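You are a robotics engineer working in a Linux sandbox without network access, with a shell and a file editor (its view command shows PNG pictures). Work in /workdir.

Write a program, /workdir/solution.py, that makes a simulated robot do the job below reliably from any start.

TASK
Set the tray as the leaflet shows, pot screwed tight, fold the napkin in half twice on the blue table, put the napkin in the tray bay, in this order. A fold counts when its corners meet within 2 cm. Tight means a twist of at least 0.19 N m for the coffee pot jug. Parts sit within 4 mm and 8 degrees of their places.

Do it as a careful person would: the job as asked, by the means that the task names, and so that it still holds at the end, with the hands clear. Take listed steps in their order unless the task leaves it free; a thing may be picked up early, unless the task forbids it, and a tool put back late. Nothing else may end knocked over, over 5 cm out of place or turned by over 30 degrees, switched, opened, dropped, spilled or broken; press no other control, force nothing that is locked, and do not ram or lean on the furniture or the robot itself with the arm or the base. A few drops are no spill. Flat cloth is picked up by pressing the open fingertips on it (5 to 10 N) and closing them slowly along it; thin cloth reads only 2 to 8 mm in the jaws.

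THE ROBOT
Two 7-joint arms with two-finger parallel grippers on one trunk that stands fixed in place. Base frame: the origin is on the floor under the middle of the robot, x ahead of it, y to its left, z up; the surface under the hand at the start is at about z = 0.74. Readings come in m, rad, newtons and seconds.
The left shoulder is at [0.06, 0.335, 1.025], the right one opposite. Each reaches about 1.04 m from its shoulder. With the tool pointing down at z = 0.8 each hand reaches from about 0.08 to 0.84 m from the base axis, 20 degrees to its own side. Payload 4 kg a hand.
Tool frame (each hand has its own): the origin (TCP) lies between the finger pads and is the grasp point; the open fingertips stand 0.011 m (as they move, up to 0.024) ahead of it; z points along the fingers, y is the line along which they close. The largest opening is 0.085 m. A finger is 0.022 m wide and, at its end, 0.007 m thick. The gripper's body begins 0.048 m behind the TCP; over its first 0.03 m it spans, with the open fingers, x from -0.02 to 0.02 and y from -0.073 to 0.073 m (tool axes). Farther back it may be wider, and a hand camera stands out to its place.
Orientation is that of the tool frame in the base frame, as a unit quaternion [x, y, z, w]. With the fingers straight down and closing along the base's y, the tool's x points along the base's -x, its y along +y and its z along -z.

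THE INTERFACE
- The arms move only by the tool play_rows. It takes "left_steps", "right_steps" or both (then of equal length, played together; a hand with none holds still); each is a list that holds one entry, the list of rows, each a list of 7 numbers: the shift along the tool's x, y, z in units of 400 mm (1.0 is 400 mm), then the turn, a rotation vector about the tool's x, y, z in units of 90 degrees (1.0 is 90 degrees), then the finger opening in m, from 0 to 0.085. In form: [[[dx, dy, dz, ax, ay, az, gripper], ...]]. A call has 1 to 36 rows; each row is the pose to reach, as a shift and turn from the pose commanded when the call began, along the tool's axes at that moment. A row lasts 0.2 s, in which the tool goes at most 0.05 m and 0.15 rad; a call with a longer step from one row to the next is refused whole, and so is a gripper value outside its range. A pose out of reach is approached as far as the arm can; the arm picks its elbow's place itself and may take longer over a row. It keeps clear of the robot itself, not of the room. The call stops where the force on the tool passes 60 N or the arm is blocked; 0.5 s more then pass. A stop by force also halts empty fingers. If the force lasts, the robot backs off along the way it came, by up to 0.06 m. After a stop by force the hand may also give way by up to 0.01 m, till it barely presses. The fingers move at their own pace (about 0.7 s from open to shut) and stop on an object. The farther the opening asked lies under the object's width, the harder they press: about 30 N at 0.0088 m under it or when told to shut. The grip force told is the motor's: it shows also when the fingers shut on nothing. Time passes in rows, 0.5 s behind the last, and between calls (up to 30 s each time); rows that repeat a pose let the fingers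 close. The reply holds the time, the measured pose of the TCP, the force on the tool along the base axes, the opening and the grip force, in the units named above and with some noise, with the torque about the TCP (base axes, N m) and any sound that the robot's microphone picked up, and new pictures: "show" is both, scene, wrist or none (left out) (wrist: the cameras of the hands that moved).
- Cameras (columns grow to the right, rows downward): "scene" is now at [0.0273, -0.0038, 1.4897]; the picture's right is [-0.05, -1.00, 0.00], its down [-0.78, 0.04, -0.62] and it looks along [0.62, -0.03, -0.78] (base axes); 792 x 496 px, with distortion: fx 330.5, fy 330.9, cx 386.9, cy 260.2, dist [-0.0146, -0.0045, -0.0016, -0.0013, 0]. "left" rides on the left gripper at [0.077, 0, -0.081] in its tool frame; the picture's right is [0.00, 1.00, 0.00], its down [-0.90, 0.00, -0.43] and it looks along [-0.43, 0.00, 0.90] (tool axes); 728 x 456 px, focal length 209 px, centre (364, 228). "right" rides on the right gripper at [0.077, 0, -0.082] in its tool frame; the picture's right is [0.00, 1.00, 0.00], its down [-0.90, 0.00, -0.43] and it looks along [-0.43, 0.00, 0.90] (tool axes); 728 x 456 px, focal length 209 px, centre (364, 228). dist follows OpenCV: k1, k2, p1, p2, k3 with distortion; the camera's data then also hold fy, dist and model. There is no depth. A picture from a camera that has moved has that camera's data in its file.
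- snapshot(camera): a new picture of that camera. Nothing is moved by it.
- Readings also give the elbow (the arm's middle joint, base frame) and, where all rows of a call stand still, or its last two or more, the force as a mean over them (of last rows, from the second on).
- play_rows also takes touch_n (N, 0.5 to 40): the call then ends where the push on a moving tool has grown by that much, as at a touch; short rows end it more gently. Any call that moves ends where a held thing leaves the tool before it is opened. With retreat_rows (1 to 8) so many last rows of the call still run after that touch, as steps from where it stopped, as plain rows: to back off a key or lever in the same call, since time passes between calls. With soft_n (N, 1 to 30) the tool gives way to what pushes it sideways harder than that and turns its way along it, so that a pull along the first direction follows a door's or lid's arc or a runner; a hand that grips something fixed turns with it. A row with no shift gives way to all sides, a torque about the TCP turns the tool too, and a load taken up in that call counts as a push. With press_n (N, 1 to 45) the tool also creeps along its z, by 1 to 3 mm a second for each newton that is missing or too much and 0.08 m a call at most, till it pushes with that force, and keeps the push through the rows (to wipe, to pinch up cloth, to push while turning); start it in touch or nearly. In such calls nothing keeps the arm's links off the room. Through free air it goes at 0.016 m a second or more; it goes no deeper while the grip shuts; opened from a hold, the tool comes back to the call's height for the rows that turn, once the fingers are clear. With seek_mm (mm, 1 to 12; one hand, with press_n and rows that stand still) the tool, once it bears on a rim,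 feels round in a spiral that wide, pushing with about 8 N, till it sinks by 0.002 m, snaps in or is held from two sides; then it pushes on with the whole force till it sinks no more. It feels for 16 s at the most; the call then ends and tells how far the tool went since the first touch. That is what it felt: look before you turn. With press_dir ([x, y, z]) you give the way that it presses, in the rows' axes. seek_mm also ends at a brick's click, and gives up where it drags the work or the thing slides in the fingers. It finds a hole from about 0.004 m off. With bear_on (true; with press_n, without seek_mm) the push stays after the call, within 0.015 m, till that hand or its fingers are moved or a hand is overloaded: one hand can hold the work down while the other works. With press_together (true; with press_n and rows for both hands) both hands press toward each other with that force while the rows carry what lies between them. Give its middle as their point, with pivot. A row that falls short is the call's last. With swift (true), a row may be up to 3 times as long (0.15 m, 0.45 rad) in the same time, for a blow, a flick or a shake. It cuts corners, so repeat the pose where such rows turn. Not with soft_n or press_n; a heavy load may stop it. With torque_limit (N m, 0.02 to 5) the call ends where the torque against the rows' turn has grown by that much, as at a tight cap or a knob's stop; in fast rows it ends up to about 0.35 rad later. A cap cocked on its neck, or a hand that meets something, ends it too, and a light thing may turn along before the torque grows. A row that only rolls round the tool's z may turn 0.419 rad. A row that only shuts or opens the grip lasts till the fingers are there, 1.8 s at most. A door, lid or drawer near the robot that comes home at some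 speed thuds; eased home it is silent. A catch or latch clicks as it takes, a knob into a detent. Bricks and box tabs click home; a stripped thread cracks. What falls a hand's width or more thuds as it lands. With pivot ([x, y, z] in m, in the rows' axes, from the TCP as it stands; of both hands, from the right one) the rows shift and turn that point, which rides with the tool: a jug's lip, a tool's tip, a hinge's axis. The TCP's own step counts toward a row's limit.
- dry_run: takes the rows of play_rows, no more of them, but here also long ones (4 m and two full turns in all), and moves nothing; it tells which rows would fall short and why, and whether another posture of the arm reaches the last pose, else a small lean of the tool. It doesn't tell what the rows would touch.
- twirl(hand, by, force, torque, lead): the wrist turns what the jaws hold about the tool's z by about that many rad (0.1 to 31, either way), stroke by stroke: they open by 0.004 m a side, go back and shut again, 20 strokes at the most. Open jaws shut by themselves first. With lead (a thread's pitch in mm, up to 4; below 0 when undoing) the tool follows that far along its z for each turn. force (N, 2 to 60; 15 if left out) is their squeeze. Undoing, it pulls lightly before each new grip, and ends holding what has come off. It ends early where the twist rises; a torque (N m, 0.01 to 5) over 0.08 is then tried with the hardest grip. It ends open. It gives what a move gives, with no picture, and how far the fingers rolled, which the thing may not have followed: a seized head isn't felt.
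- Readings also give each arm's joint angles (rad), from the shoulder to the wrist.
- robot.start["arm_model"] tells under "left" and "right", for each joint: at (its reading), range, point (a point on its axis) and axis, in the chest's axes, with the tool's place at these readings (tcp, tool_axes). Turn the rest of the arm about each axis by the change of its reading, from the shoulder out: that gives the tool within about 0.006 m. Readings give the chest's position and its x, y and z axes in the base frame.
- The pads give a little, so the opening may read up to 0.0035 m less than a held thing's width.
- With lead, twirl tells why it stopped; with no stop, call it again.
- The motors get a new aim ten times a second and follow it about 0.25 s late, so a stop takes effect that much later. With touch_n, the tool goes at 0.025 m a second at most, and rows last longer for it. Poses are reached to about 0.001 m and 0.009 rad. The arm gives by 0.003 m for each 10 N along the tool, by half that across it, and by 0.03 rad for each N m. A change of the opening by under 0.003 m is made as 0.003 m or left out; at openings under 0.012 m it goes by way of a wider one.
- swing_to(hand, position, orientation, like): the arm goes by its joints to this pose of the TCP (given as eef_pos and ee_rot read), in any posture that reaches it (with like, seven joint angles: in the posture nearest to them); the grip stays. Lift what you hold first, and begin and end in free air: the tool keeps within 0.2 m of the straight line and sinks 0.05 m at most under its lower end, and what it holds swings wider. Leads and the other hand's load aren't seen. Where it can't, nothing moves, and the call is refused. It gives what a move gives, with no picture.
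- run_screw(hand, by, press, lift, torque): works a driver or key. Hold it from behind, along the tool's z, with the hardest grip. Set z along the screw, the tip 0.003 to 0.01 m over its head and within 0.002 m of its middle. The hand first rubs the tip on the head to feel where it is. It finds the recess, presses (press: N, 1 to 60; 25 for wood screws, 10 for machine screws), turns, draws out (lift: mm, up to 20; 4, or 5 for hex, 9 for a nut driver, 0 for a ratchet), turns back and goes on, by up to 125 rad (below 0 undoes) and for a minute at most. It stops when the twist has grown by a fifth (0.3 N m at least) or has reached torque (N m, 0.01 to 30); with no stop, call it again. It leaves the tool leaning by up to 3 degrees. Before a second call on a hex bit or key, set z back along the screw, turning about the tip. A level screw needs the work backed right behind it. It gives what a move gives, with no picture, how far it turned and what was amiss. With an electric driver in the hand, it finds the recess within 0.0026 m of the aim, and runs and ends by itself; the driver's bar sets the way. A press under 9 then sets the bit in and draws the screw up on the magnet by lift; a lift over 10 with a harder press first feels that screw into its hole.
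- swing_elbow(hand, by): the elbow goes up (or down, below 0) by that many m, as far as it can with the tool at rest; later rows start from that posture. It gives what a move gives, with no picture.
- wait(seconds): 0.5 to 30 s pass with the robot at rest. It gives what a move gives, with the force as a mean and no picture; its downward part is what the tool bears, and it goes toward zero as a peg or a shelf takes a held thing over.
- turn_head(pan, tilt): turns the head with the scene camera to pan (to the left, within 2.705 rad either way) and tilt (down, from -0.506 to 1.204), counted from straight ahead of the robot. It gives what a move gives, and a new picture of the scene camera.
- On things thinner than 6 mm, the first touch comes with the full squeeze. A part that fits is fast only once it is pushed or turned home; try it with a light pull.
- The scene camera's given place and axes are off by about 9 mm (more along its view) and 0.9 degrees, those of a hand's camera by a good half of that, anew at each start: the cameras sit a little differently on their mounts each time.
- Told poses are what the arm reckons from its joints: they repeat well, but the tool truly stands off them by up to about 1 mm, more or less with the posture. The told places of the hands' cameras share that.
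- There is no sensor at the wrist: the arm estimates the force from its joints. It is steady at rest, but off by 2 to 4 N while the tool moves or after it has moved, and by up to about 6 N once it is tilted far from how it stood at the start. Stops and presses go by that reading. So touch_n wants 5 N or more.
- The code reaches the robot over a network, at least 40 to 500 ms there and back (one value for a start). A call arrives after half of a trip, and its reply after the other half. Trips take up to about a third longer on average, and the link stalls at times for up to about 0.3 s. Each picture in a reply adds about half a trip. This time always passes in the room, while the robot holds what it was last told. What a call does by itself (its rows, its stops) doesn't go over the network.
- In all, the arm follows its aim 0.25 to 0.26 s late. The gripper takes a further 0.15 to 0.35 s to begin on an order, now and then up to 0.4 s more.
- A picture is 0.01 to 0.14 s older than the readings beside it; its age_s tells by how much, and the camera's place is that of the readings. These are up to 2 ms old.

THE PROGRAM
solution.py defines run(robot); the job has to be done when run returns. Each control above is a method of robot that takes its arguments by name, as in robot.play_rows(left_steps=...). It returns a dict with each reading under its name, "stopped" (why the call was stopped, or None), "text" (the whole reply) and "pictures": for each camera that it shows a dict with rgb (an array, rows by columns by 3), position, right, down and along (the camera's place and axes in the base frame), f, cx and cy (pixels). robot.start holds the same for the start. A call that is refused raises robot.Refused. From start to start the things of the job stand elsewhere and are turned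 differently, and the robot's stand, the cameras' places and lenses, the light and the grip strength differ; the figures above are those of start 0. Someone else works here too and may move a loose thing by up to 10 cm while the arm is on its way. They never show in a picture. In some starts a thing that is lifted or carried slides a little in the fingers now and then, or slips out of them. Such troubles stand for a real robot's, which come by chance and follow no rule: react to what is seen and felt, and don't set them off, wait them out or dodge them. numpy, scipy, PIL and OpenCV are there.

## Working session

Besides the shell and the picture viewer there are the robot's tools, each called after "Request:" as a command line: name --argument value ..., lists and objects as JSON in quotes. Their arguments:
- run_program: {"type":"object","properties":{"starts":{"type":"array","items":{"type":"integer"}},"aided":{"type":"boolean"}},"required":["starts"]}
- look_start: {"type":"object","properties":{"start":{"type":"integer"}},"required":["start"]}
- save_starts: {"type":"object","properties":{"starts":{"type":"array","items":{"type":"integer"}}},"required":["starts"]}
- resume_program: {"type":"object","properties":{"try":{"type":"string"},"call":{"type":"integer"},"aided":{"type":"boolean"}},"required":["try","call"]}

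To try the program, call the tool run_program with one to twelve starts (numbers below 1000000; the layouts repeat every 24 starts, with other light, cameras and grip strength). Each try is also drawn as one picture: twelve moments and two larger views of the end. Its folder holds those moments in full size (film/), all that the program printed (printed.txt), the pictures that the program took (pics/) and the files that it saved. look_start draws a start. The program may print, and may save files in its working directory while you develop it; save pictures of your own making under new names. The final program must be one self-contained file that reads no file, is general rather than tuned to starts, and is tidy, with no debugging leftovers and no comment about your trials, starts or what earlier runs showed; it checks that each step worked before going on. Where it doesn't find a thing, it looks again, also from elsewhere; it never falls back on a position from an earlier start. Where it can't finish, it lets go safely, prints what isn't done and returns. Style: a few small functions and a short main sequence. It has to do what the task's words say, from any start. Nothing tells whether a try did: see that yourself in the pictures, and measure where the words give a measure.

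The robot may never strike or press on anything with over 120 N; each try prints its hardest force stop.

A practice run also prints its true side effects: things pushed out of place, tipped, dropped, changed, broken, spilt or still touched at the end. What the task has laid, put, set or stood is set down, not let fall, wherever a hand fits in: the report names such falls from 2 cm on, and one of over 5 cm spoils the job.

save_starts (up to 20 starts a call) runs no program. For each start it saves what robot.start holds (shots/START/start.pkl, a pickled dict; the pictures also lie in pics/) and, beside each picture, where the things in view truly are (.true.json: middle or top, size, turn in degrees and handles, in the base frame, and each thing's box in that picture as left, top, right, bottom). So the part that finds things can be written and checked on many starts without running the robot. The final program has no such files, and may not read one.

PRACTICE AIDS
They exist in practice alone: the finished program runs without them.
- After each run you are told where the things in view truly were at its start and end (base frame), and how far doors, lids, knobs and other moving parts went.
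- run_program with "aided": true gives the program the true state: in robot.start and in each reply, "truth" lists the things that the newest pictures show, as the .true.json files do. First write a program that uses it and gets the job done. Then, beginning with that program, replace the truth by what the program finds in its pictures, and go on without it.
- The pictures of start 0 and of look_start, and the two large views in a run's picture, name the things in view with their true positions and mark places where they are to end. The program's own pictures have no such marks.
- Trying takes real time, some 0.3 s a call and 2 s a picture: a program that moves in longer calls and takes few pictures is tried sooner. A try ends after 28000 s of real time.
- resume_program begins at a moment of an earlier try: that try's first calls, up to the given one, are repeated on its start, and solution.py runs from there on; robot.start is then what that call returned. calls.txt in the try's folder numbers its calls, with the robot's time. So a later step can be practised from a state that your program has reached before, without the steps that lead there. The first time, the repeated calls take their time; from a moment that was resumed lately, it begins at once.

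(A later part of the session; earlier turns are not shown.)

Request:
run_program --starts '[1229,1253,1277,1251,1258,1282,1242,1266,1243,1267]' --aided true

```text
start 1229: the program ran to its end; ended at 101 s after 40 calls; force stops 0; side effects: none; picture: runs/063_start1229/film.png
truly, at the start (base frame, m): coffee pot boiler middle [0.7, -0.075, 0.772], turned -90.0 degrees; coffee funnel middle [0.425, -0.244, 0.779], turned -86.0 degrees; filter gasket middle [0.43, -0.314, 0.762], turned -86.0 degrees; coffee pot lid middle [0.603, -0.097, 0.757], turned -91.0 degrees; demitasse middle [0.455, -0.478, 0.762], turned -108.0 degrees; demitasse middle [0.472, -0.629, 0.762], turned 56.0 degrees; blue sugar bowl middle [0.847, -0.047, 0.758], turned 162.0 degrees; sugar bowl lid middle [0.548, -0.012, 0.755], turned -84.0 degrees; coffee pot jug middle [0.41, -0.106, 0.775], turned 100.0 degrees; napkin middle [0.571, 0.205, 0.74], its own corners [[0.374, 0.306, 0.741], [0.467, 0.019, 0.741], [0.758, 0.108, 0.741], [0.664, 0.395, 0.742]], 100% lying open; blue table top [0.715, -0.1, 0.74], turned -90.0 degrees; tray bay top [0.62, -0.432, 0.745], turned -90.0 degrees; coffee tray middle [0.62, -0.35, 0.75], turned -90.0 degrees; funnel rest middle [0.427, -0.279, 0.759], turned -86.0 degrees; coffee tray leaflet middle [0.889, -0.34, 0.873], turned -96.0 degrees
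truly, at the end (base frame, m): coffee pot boiler middle [0.7, -0.075, 0.772], turned -90.0 degrees; coffee funnel middle [0.425, -0.244, 0.779], turned -86.0 degrees; filter gasket middle [0.43, -0.314, 0.762], turned -86.0 degrees; coffee pot lid middle [0.603, -0.097, 0.757], turned -91.0 degrees; demitasse middle [0.455, -0.478, 0.762], turned -108.0 degrees; sugar bowl lid middle [0.548, -0.012, 0.755], turned -84.0 degrees; coffee pot jug middle [0.41, -0.106, 0.775], turned 100.0 degrees; napkin middle [0.404, 0.07, 0.743], its own corners [[0.351, -0.019, 0.741], [0.335, 0.003, 0.739], [0.338, 0.002, 0.733], [0.347, -0.012, 0.743]], 27% lying open; blue table top [0.715, -0.1, 0.74], turned -90.0 degrees; tray bay top [0.62, -0.432, 0.745], turned -90.0 degrees; funnel rest middle [0.427, -0.279, 0.759], turned -86.0 degrees

start 1253: the program ran to its end; ended at 108 s after 40 calls; force stops 0; side effects: none; picture: runs/063_start1253/film.png
truly, at the start (base frame, m): coffee pot boiler middle [0.7, -0.075, 0.772], turned -90.0 degrees; coffee funnel middle [0.425, -0.244, 0.779], turned -86.0 degrees; filter gasket middle [0.43, -0.314, 0.762], turned -86.0 degrees; coffee pot lid middle [0.603, -0.097, 0.757], turned -91.0 degrees; demitasse middle [0.455, -0.478, 0.762], turned -108.0 degrees; demitasse middle [0.472, -0.63, 0.762], turned 56.0 degrees; blue sugar bowl middle [0.847, -0.047, 0.758], turned 162.0 degrees; sugar bowl lid middle [0.548, -0.012, 0.755], turned -84.0 degrees; coffee pot jug middle [0.41, -0.106, 0.775], turned 100.0 degrees; napkin middle [0.571, 0.205, 0.74], its own corners [[0.374, 0.306, 0.741], [0.467, 0.019, 0.741], [0.758, 0.107, 0.741], [0.664, 0.394, 0.742]], 100% lying open; blue table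 top [0.715, -0.1, 0.74], turned -90.0 degrees; tray bay top [0.62, -0.432, 0.745], turned -90.0 degrees; coffee tray middle [0.62, -0.35, 0.75], turned -90.0 degrees; funnel rest middle [0.427, -0.279, 0.759], turned -86.0 degrees; coffee tray leaflet middle [0.889, -0.34, 0.873], turned -96.0 degrees
truly, at the end (base frame, m): coffee pot boiler middle [0.7, -0.075, 0.772], turned -90.0 degrees; coffee funnel middle [0.425, -0.244, 0.779], turned -86.0 degrees; filter gasket middle [0.43, -0.314, 0.762], turned -86.0 degrees; coffee pot lid middle [0.603, -0.097, 0.757], turned -91.0 degrees; demitasse middle [0.455, -0.478, 0.762], turned -108.0 degrees; sugar bowl lid middle [0.548, -0.012, 0.755], turned -84.0 degrees; coffee pot jug middle [0.41, -0.106, 0.775], turned 100.0 degrees; napkin middle [0.406, 0.076, 0.744], its own corners [[0.341, -0.003, 0.74], [0.336, 0.008, 0.74], [0.338, 0.005, 0.733], [0.347, 0.002, 0.747]], 26% lying open; blue table top [0.715, -0.1, 0.74], turned -90.0 degrees; tray bay top [0.62, -0.432, 0.745], turned -90.0 degrees; funnel rest middle [0.427, -0.279, 0.759], turned -86.0 degrees

start 1277: the program ran to its end; ended at 109 s after 40 calls; force stops 0; side effects: none; picture: runs/063_start1277/film.png
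truly, at the start (base frame, m): coffee pot boiler middle [0.7, -0.075, 0.772], turned -90.0 degrees; coffee funnel middle [0.425, -0.244, 0.779], turned -86.0 degrees; filter gasket middle [0.43, -0.314, 0.762], turned -86.0 degrees; coffee pot lid middle [0.603, -0.097, 0.757], turned -91.0 degrees; demitasse middle [0.455, -0.478, 0.762], turned -108.0 degrees; demitasse middle [0.472, -0.629, 0.762], turned 56.0 degrees; blue sugar bowl middle [0.847, -0.047, 0.758], turned 162.0 degrees; sugar bowl lid middle [0.548, -0.012, 0.755], turned -84.0 degrees; coffee pot jug middle [0.41, -0.106, 0.775], turned 100.0 degrees; napkin middle [0.571, 0.205, 0.74], its own corners [[0.374, 0.306, 0.741], [0.467, 0.019, 0.741], [0.758, 0.108, 0.741], [0.664, 0.395, 0.742]], 100% lying open; tray bay top [0.62, -0.432, 0.745], turned -90.0 degrees; funnel rest middle [0.427, -0.279, 0.759], turned -86.0 degrees; coffee tray middle [0.62, -0.35, 0.75], turned -90.0 degrees
truly, at the end (base frame, m): coffee pot boiler middle [0.7, -0.075, 0.772], turned -90.0 degrees; coffee funnel middle [0.425, -0.244, 0.779], turned -86.0 degrees; filter gasket middle [0.43, -0.314, 0.762], turned -86.0 degrees; coffee pot lid middle [0.603, -0.097, 0.757], turned -91.0 degrees; demitasse middle [0.455, -0.478, 0.762], turned -108.0 degrees; sugar bowl lid middle [0.548, -0.012, 0.755], turned -84.0 degrees; coffee pot jug middle [0.41, -0.106, 0.775], turned 100.0 degrees; napkin middle [0.409, 0.071, 0.745], its own corners [[0.357, -0.022, 0.741], [0.335, 0.013, 0.74], [0.338, 0.009, 0.733], [0.35, -0.008, 0.743]], 26% lying open; blue table top [0.715, -0.1, 0.74], turned -90.0 degrees; tray bay top [0.62, -0.432, 0.745], turned -90.0 degrees; funnel rest middle [0.427, -0.279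, 0.759], turned -86.0 degrees

start 1251: the program ran to its end; ended at 104 s after 40 calls; force stops 0; side effects: none; picture: runs/063_start1251/film.png
truly, at the start (base frame, m): coffee pot boiler middle [0.829, -0.126, 0.772], turned -115.0 degrees; coffee funnel middle [0.52, -0.388, 0.779], turned -96.0 degrees; filter gasket middle [0.512, -0.458, 0.762], turned -96.0 degrees; coffee pot lid middle [0.722, -0.093, 0.757], turned -93.0 degrees; demitasse middle [0.642, -0.683, 0.762], turned 11.0 degrees; demitasse middle [0.537, -0.553, 0.762], turned 161.0 degrees; blue sugar bowl middle [0.548, -0.074, 0.758], turned -85.0 degrees; sugar bowl lid middle [0.624, -0.128, 0.755], turned -107.0 degrees; coffee pot jug middle [0.529, -0.2, 0.775], turned 96.0 degrees; napkin middle [0.678, 0.186, 0.74], its own corners [[0.57, 0.38, 0.741], [0.487, 0.089, 0.741], [0.778, 0.0, 0.741], [0.86, 0.291, 0.742]], 100% lying open; blue table top [0.815, -0.15, 0.74], turned -90.0 degrees; tray bay top [0.72, -0.482, 0.745], turned -90.0 degrees; funnel rest middle [0.516, -0.423, 0.759], turned -96.0 degrees; coffee tray middle [0.72, -0.4, 0.75], turned -90.0 degrees
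truly, at the end (base frame, m): coffee pot boiler middle [0.829, -0.126, 0.772], turned -115.0 degrees; coffee funnel middle [0.52, -0.388, 0.779], turned -96.0 degrees; filter gasket middle [0.512, -0.458, 0.762], turned -96.0 degrees; coffee pot lid middle [0.722, -0.093, 0.757], turned -93.0 degrees; blue sugar bowl middle [0.548, -0.074, 0.758], turned -85.0 degrees; sugar bowl lid middle [0.624, -0.128, 0.755], turned -107.0 degrees; coffee pot jug middle [0.529, -0.2, 0.775], turned 96.0 degrees; napkin middle [0.501, 0.07, 0.743], its own corners [[0.446, -0.02, 0.741], [0.441, -0.009, 0.738], [0.444, -0.009, 0.739], [0.45, -0.012, 0.744]], 27% lying open; blue table top [0.815, -0.15, 0.74], turned -90.0 degrees; tray bay top [0.72, -0.482, 0.745], turned -90.0 degrees

start 1258: the program ran to its end; ended at 98 s after 40 calls; force stops 0; side effects: none; picture: runs/063_start1258/film.png
truly, at the start (base frame, m): coffee pot boiler middle [0.891, -0.11, 0.772], turned -92.0 degrees; coffee funnel middle [0.482, -0.268, 0.779], turned -85.0 degrees; filter gasket middle [0.488, -0.338, 0.762], turned -85.0 degrees; coffee pot lid middle [0.698, -0.054, 0.757], turned -78.0 degrees; demitasse middle [0.488, -0.432, 0.762], turned -109.0 degrees; demitasse middle [0.472, -0.583, 0.762], turned 137.0 degrees; blue sugar bowl middle [0.481, -0.033, 0.758], turned -105.0 degrees; sugar bowl lid middle [0.615, -0.082, 0.755], turned -90.0 degrees; coffee pot jug middle [0.473, -0.139, 0.775], turned -22.0 degrees; napkin middle [0.696, 0.169, 0.74], its own corners [[0.542, 0.329, 0.741], [0.537, 0.027, 0.741], [0.84, 0.015, 0.741], [0.846, 0.317, 0.742]], 100% lying open; blue table top [0.765, -0.1, 0.74], turned -90.0 degrees; tray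 bay top [0.67, -0.432, 0.745], turned -90.0 degrees; funnel rest middle [0.485, -0.303, 0.759], turned -85.0 degrees; coffee tray middle [0.67, -0.35, 0.75], turned -90.0 degrees; coffee tray leaflet middle [0.912, -0.403, 0.873], turned -88.0 degrees
truly, at the end (base frame, m): coffee funnel middle [0.482, -0.268, 0.779], turned -85.0 degrees; filter gasket middle [0.488, -0.338, 0.762], turned -85.0 degrees; coffee pot lid middle [0.698, -0.054, 0.757], turned -78.0 degrees; demitasse middle [0.488, -0.432, 0.762], turned -109.0 degrees; blue sugar bowl middle [0.481, -0.033, 0.758], turned -105.0 degrees; sugar bowl lid middle [0.615, -0.082, 0.755], turned -90.0 degrees; coffee pot jug middle [0.473, -0.139, 0.775], turned -22.0 degrees; napkin middle [0.453, 0.072, 0.744], its own corners [[0.399, -0.015, 0.74], [0.386, 0.001, 0.739], [0.389, 0.0, 0.733], [0.396, -0.009, 0.744]], 26% lying open; blue table top [0.765, -0.1, 0.74], turned -90.0 degrees; tray bay top [0.67, -0.432, 0.745], turned -90.0 degrees; funnel rest middle [0.485, -0.303, 0.759], turned -85.0 degrees

start 1282: the program ran to its end; ended at 109 s after 40 calls; force stops 0; side effects: none; picture: runs/063_start1282/film.png
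truly, at the start (base frame, m): coffee pot boiler middle [0.891, -0.11, 0.772], turned -92.0 degrees; coffee funnel middle [0.482, -0.268, 0.779], turned -85.0 degrees; filter gasket middle [0.488, -0.338, 0.762], turned -85.0 degrees; coffee pot lid middle [0.698, -0.054, 0.757], turned -78.0 degrees; demitasse middle [0.488, -0.432, 0.762], turned -109.0 degrees; demitasse middle [0.472, -0.583, 0.762], turned 137.0 degrees; blue sugar bowl middle [0.481, -0.033, 0.758], turned -105.0 degrees; sugar bowl lid middle [0.615, -0.082, 0.755], turned -90.0 degrees; coffee pot jug middle [0.473, -0.139, 0.775], turned -22.0 degrees; napkin middle [0.696, 0.169, 0.74], its own corners [[0.542, 0.329, 0.741], [0.537, 0.027, 0.741], [0.84, 0.015, 0.741], [0.846, 0.317, 0.742]], 100% lying open; blue table top [0.765, -0.1, 0.74], turned -90.0 degrees; tray bay top [0.67, -0.432, 0.745], turned -90.0 degrees; funnel rest middle [0.485, -0.303, 0.759], turned -85.0 degrees; coffee tray middle [0.67, -0.35, 0.75], turned -90.0 degrees
truly, at the end (base frame, m): coffee funnel middle [0.482, -0.268, 0.779], turned -85.0 degrees; filter gasket middle [0.488, -0.338, 0.762], turned -85.0 degrees; coffee pot lid middle [0.698, -0.054, 0.757], turned -78.0 degrees; demitasse middle [0.488, -0.432, 0.762], turned -109.0 degrees; blue sugar bowl middle [0.481, -0.033, 0.758], turned -105.0 degrees; sugar bowl lid middle [0.615, -0.082, 0.755], turned -90.0 degrees; coffee pot jug middle [0.473, -0.139, 0.775], turned -22.0 degrees; napkin middle [0.45, 0.07, 0.743], its own corners [[0.395, -0.019, 0.739], [0.387, -0.001, 0.738], [0.39, -0.002, 0.733], [0.4, -0.014, 0.743]], 26% lying open; blue table top [0.765, -0.1, 0.74], turned -90.0 degrees; tray bay top [0.67, -0.432,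 0.745], turned -90.0 degrees; funnel rest middle [0.485, -0.303, 0.759], turned -85.0 degrees

start 1242: the program ran to its end; ended at 123 s after 47 calls; force stops 0; side effects: none; picture: runs/063_start1242/film.png
truly, at the start (base frame, m): coffee pot boiler middle [0.805, -0.078, 0.772], turned -114.0 degrees; coffee funnel middle [0.531, -0.25, 0.779], turned -102.0 degrees; filter gasket middle [0.517, -0.319, 0.762], turned -102.0 degrees; coffee pot lid middle [0.7, -0.08, 0.757], turned -90.0 degrees; demitasse middle [0.554, -0.439, 0.762], turned 45.0 degrees; demitasse middle [0.651, -0.593, 0.762], turned 28.0 degrees; blue sugar bowl middle [0.525, -0.021, 0.758], turned -159.0 degrees; sugar bowl lid middle [0.624, -0.097, 0.755], turned -89.0 degrees; coffee pot jug middle [0.518, -0.13, 0.775], turned -11.0 degrees; napkin middle [0.686, 0.198, 0.74], its own corners [[0.523, 0.349, 0.741], [0.535, 0.047, 0.741], [0.839, 0.053, 0.741], [0.827, 0.355, 0.742]], 100% lying open; blue table top [0.815, -0.1, 0.74], turned -90.0 degrees; tray bay top [0.72, -0.432, 0.745], turned -90.0 degrees; funnel rest middle [0.524, -0.284, 0.759], turned -102.0 degrees; coffee tray middle [0.72, -0.35, 0.75], turned -90.0 degrees
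truly, at the end (base frame, m): coffee pot boiler middle [0.805, -0.078, 0.772], turned -114.0 degrees; coffee funnel middle [0.531, -0.25, 0.779], turned -102.0 degrees; filter gasket middle [0.517, -0.319, 0.762], turned -102.0 degrees; coffee pot lid middle [0.7, -0.08, 0.757], turned -90.0 degrees; demitasse middle [0.554, -0.439, 0.762], turned 45.0 degrees; blue sugar bowl middle [0.525, -0.021, 0.758], turned -159.0 degrees; sugar bowl lid middle [0.624, -0.097, 0.755], turned -89.0 degrees; coffee pot jug middle [0.518, -0.13, 0.775], turned -11.0 degrees; napkin middle [0.505, 0.076, 0.744], its own corners [[0.441, -0.005, 0.741], [0.434, 0.006, 0.738], [0.438, 0.005, 0.734], [0.444, 0.002, 0.743]], 27% lying open; blue table top [0.815, -0.1, 0.74], turned -90.0 degrees; tray bay top [0.72, -0.432, 0.745], turned -90.0 degrees; funnel rest middle [0.524, -0.284, 0.759], turned -102.0 degrees

start 1266: the program ran to its end; ended at 122 s after 47 calls; force stops 0; side effects: none; picture: runs/063_start1266/film.png
truly, at the start (base frame, m): coffee pot boiler middle [0.805, -0.078, 0.772], turned -114.0 degrees; coffee funnel middle [0.531, -0.25, 0.779], turned -102.0 degrees; filter gasket middle [0.516, -0.319, 0.762], turned -102.0 degrees; coffee pot lid middle [0.7, -0.08, 0.757], turned -90.0 degrees; demitasse middle [0.554, -0.439, 0.762], turned 45.0 degrees; demitasse middle [0.651, -0.594, 0.762], turned 28.0 degrees; blue sugar bowl middle [0.525, -0.021, 0.758], turned -159.0 degrees; sugar bowl lid middle [0.624, -0.097, 0.755], turned -89.0 degrees; coffee pot jug middle [0.518, -0.13, 0.775], turned -11.0 degrees; napkin middle [0.686, 0.198, 0.74], its own corners [[0.523, 0.349, 0.741], [0.535, 0.047, 0.741], [0.839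, 0.053, 0.741], [0.827, 0.355, 0.742]], 100% lying open; blue table top [0.815, -0.1, 0.74], turned -90.0 degrees; tray bay top [0.72, -0.432, 0.745], turned -90.0 degrees; funnel rest middle [0.524, -0.284, 0.759], turned -102.0 degrees; coffee tray middle [0.72, -0.35, 0.75], turned -90.0 degrees
truly, at the end (base frame, m): coffee pot boiler middle [0.805, -0.078, 0.772], turned -114.0 degrees; coffee funnel middle [0.531, -0.25, 0.779], turned -102.0 degrees; filter gasket middle [0.516, -0.319, 0.762], turned -102.0 degrees; coffee pot lid middle [0.7, -0.08, 0.757], turned -90.0 degrees; demitasse middle [0.554, -0.439, 0.762], turned 45.0 degrees; blue sugar bowl middle [0.525, -0.021, 0.758], turned -159.0 degrees; sugar bowl lid middle [0.624, -0.097, 0.755], turned -89.0 degrees; coffee pot jug middle [0.518, -0.13, 0.775], turned -11.0 degrees; napkin middle [0.501, 0.072, 0.743], its own corners [[0.444, -0.02, 0.738], [0.431, 0.007, 0.735], [0.435, 0.005, 0.731], [0.443, -0.006, 0.743]], 27% lying open; blue table top [0.815, -0.1, 0.74], turned -90.0 degrees; tray bay top [0.72, -0.432, 0.745], turned -90.0 degrees; funnel rest middle [0.524, -0.284, 0.759], turned -102.0 degrees

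start 1243: the program ran to its end; ended at 104 s after 40 calls; force stops 0; side effects: none; picture: runs/063_start1243/film.png
truly, at the start (base frame, m): coffee pot boiler middle [0.836, -0.073, 0.772], turned -102.0 degrees; coffee funnel middle [0.496, -0.315, 0.779], turned -97.0 degrees; filter gasket middle [0.487, -0.384, 0.762], turned -97.0 degrees; coffee pot lid middle [0.714, -0.078, 0.757], turned -68.0 degrees; demitasse middle [0.477, -0.476, 0.762], turned 150.0 degrees; demitasse middle [0.616, -0.626, 0.762], turned 51.0 degrees; blue sugar bowl middle [0.471, -0.034, 0.758], turned -80.0 degrees; sugar bowl lid middle [0.579, -0.07, 0.755], turned -172.0 degrees; coffee pot jug middle [0.487, -0.141, 0.775], turned 89.0 degrees; napkin middle [0.606, 0.219, 0.74], its own corners [[0.447, 0.374, 0.741], [0.452, 0.071, 0.741], [0.755, 0.07, 0.741], [0.751, 0.372, 0.742]], 100% lying open; blue table top [0.765, -0.1, 0.74], turned -90.0 degrees; tray bay top [0.67, -0.432, 0.745], turned -90.0 degrees; funnel rest middle [0.491, -0.35, 0.759], turned -97.0 degrees; coffee tray middle [0.67, -0.35, 0.75], turned -90.0 degrees
truly, at the end (base frame, m): coffee funnel middle [0.496, -0.315, 0.779], turned -97.0 degrees; filter gasket middle [0.487, -0.384, 0.762], turned -97.0 degrees; coffee pot lid middle [0.714, -0.078, 0.757], turned -68.0 degrees; demitasse middle [0.477, -0.476, 0.762], turned 150.0 degrees; blue sugar bowl middle [0.471, -0.034, 0.758], turned -80.0 degrees; sugar bowl lid middle [0.579, -0.07, 0.755], turned -172.0 degrees; coffee pot jug middle [0.487, -0.141, 0.775], turned 89.0 degrees; napkin middle [0.461, 0.068, 0.745], its own corners [[0.411, -0.024, 0.741], [0.385, 0.007, 0.739], [0.389, 0.007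, 0.734], [0.402, -0.011, 0.748]], 26% lying open; blue table top [0.765, -0.1, 0.74], turned -90.0 degrees; tray bay top [0.67, -0.432, 0.745], turned -90.0 degrees; funnel rest middle [0.491, -0.35, 0.759], turned -97.0 degrees

start 1267: the program ran to its end; ended at 106 s after 40 calls; force stops 0; side effects: none; picture: runs/063_start1267/film.png
truly, at the start (base frame, m): coffee pot boiler middle [0.836, -0.073, 0.772], turned -102.0 degrees; coffee funnel middle [0.496, -0.315, 0.779], turned -97.0 degrees; filter gasket middle [0.487, -0.384, 0.762], turned -97.0 degrees; coffee pot lid middle [0.714, -0.078, 0.757], turned -68.0 degrees; demitasse middle [0.477, -0.476, 0.762], turned 150.0 degrees; demitasse middle [0.616, -0.626, 0.762], turned 51.0 degrees; blue sugar bowl middle [0.471, -0.034, 0.758], turned -80.0 degrees; sugar bowl lid middle [0.579, -0.07, 0.755], turned -172.0 degrees; coffee pot jug middle [0.487, -0.141, 0.775], turned 89.0 degrees; napkin middle [0.606, 0.219, 0.74], its own corners [[0.447, 0.374, 0.741], [0.452, 0.071, 0.741], [0.755, 0.07, 0.741], [0.751, 0.372, 0.742]], 100% lying open; blue table top [0.765, -0.1, 0.74], turned -90.0 degrees; tray bay top [0.67, -0.432, 0.745], turned -90.0 degrees; funnel rest middle [0.491, -0.35, 0.759], turned -97.0 degrees; coffee tray middle [0.67, -0.35, 0.75], turned -90.0 degrees
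truly, at the end (base frame, m): coffee funnel middle [0.496, -0.315, 0.779], turned -97.0 degrees; filter gasket middle [0.487, -0.384, 0.762], turned -97.0 degrees; coffee pot lid middle [0.714, -0.078, 0.757], turned -68.0 degrees; demitasse middle [0.477, -0.476, 0.762], turned 150.0 degrees; blue sugar bowl middle [0.471, -0.034, 0.758], turned -80.0 degrees; sugar bowl lid middle [0.579, -0.07, 0.755], turned -172.0 degrees; coffee pot jug middle [0.487, -0.141, 0.775], turned 89.0 degrees; napkin middle [0.461, 0.072, 0.744], its own corners [[0.391, 0.007, 0.744], [0.38, 0.016, 0.738], [0.382, 0.012, 0.734], [0.399, -0.002, 0.744]], 26% lying open; blue table top [0.765, -0.1, 0.74], turned -90.0 degrees; tray bay top [0.67, -0.432, 0.745], turned -90.0 degrees; funnel rest middle [0.491, -0.35, 0.759], turned -97.0 degrees
```

```bash
cd /workdir; python dev/s2.py 063; grep -h 'NOT OK' runs/063*/log.txt
```

```text
1229 e0.35 0.25 ovL-13 bite[ 29  19] slide[  1  -5][  1  -1] fall[ -4 -45] S=27 x[ -3  13   9] y[  1 -21 -14] z[ -7  -1   1   3]
1253 e0.35 0.55 ovL-12 bite[ 29  18] slide[  1  -1][  0  -1] fall[-15 -28] S=17 x[ -2   3   9] y[  3  -8  -3] z[ -7   0   0   7]
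1277 e0.35 0.55 ovL-13 bite[ 27  18] slide[  0   1][  0   0] fall[  1 -48] S=41 x[ -3  19  12] y[  4 -31 -17] z[ -7   0   1   3]
1258 e0.40 0.25 ovL-15 bite[ 29  21] slide[  2  -7][  0  -2] fall[ -8 -41] S=21 x[ -3  10   7] y[  1 -15  -9] z[ -7  -1   0   4]
1267 e0.40 0.25 ovL-14 bite[ 30  20] slide[ -3   4][ -2   0] fall[-16 -19] S=27 x[ -2   9  17] y[  4  -5 -14] z[ -6  -2   4   4]
1243 e0.40 0.55 ovL-13 bite[ 29  17] slide[ -1   1][  0  -4] fall[  4 -52] S=41 x[ -4  22  13] y[  0 -31 -18] z[ -6  -1   1   8]
1282 e0.40 0.55 ovL-14 bite[ 28  20] slide[  2  -9][  1  -2] fall[-11 -45] S=20 x[ -3   5  10] y[  1 -17 -12] z[ -7  -2  -1   3]
1242 e0.45 0.25 ovL-13 bite[ 30  21] slide[  1  -4][ -2   2] fall[-17 -31] S=13 x[ -4   3   6] y[  1 -10  -3] z[ -6  -2   1   3]
1266 e0.45 0.25 ovL-14 bite[ 33  22] slide[  0  -2][ -2   1] fall[-13 -45] S=30 x[ -4   9   8] y[  2 -25 -11] z[ -9  -5  -2   3]
1251 e0.45 0.55 ovL-14 bite[ 31  21] slide[  2  -6][  2 -10] fall[-12 -44] S=12 x[ -3   2   6] y[  0 -11  -3] z[ -1  -2   1   4]
['head'] top-bottom xy, S: mean [ 11.1 -14.8  24.9] sd [4.4 6.7 9.7]
90 NOT OK right [-2.3 -10.3 4.8] [0.96 1.25 -0.82 0.99 1.46 1.31 2.86] None
71 NOT OK right [-1.3 -8.7 4.6] [0.96 1.25 -0.82 0.99 1.47 1.31 2.87] None
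92 NOT OK right [-1.9 -8.6 5.1] [0.96 1.25 -0.83 1 1.47 1.31 2.87] None
```

```bash
cd /workdir && ls && cat release.sh && wc -l src/*.py
```

```text
build.sh
dev
pics
release.sh
release_052.py
release_058.py
runs
shots
solution.py
src
src_old1
src_old2
src_old3
src_old4
start0
v
#!/bin/bash
cd /workdir; cat src/{a_base,b_kinds,c_plan,d_view,e_table,f_tray,g_napkin,h_main}.py | grep -v '^ *log(' | sed -E 's/; check\(.*$//' > solution.py
python -c "import solution"; grep -n 'LAST\|log(\|check(' solution.py | grep -v 'np.log'; awk 'length > 120 {print FILENAME": "FNR": "length}' solution.py; wc -l solution.py; python -m pyflakes solution.py 2>/dev/null
  174 src/a_base.py
   65 src/b_kinds.py
   94 src/c_plan.py
  299 src/d_view.py
  197 src/e_table.py
  189 src/f_tray.py
  255 src/g_napkin.py
   24 src/h_main.py
   77 src/x_aided.py
   54 src/x_log.py
   10 src/y_cloth.py
   32 src/y_drop.py
  100 src/y_exp.py
    5 src/y_full.py
   26 src/y_quick.py
   37 src/y_slip.py
    5 src/y_tray.py
 1643 total
```

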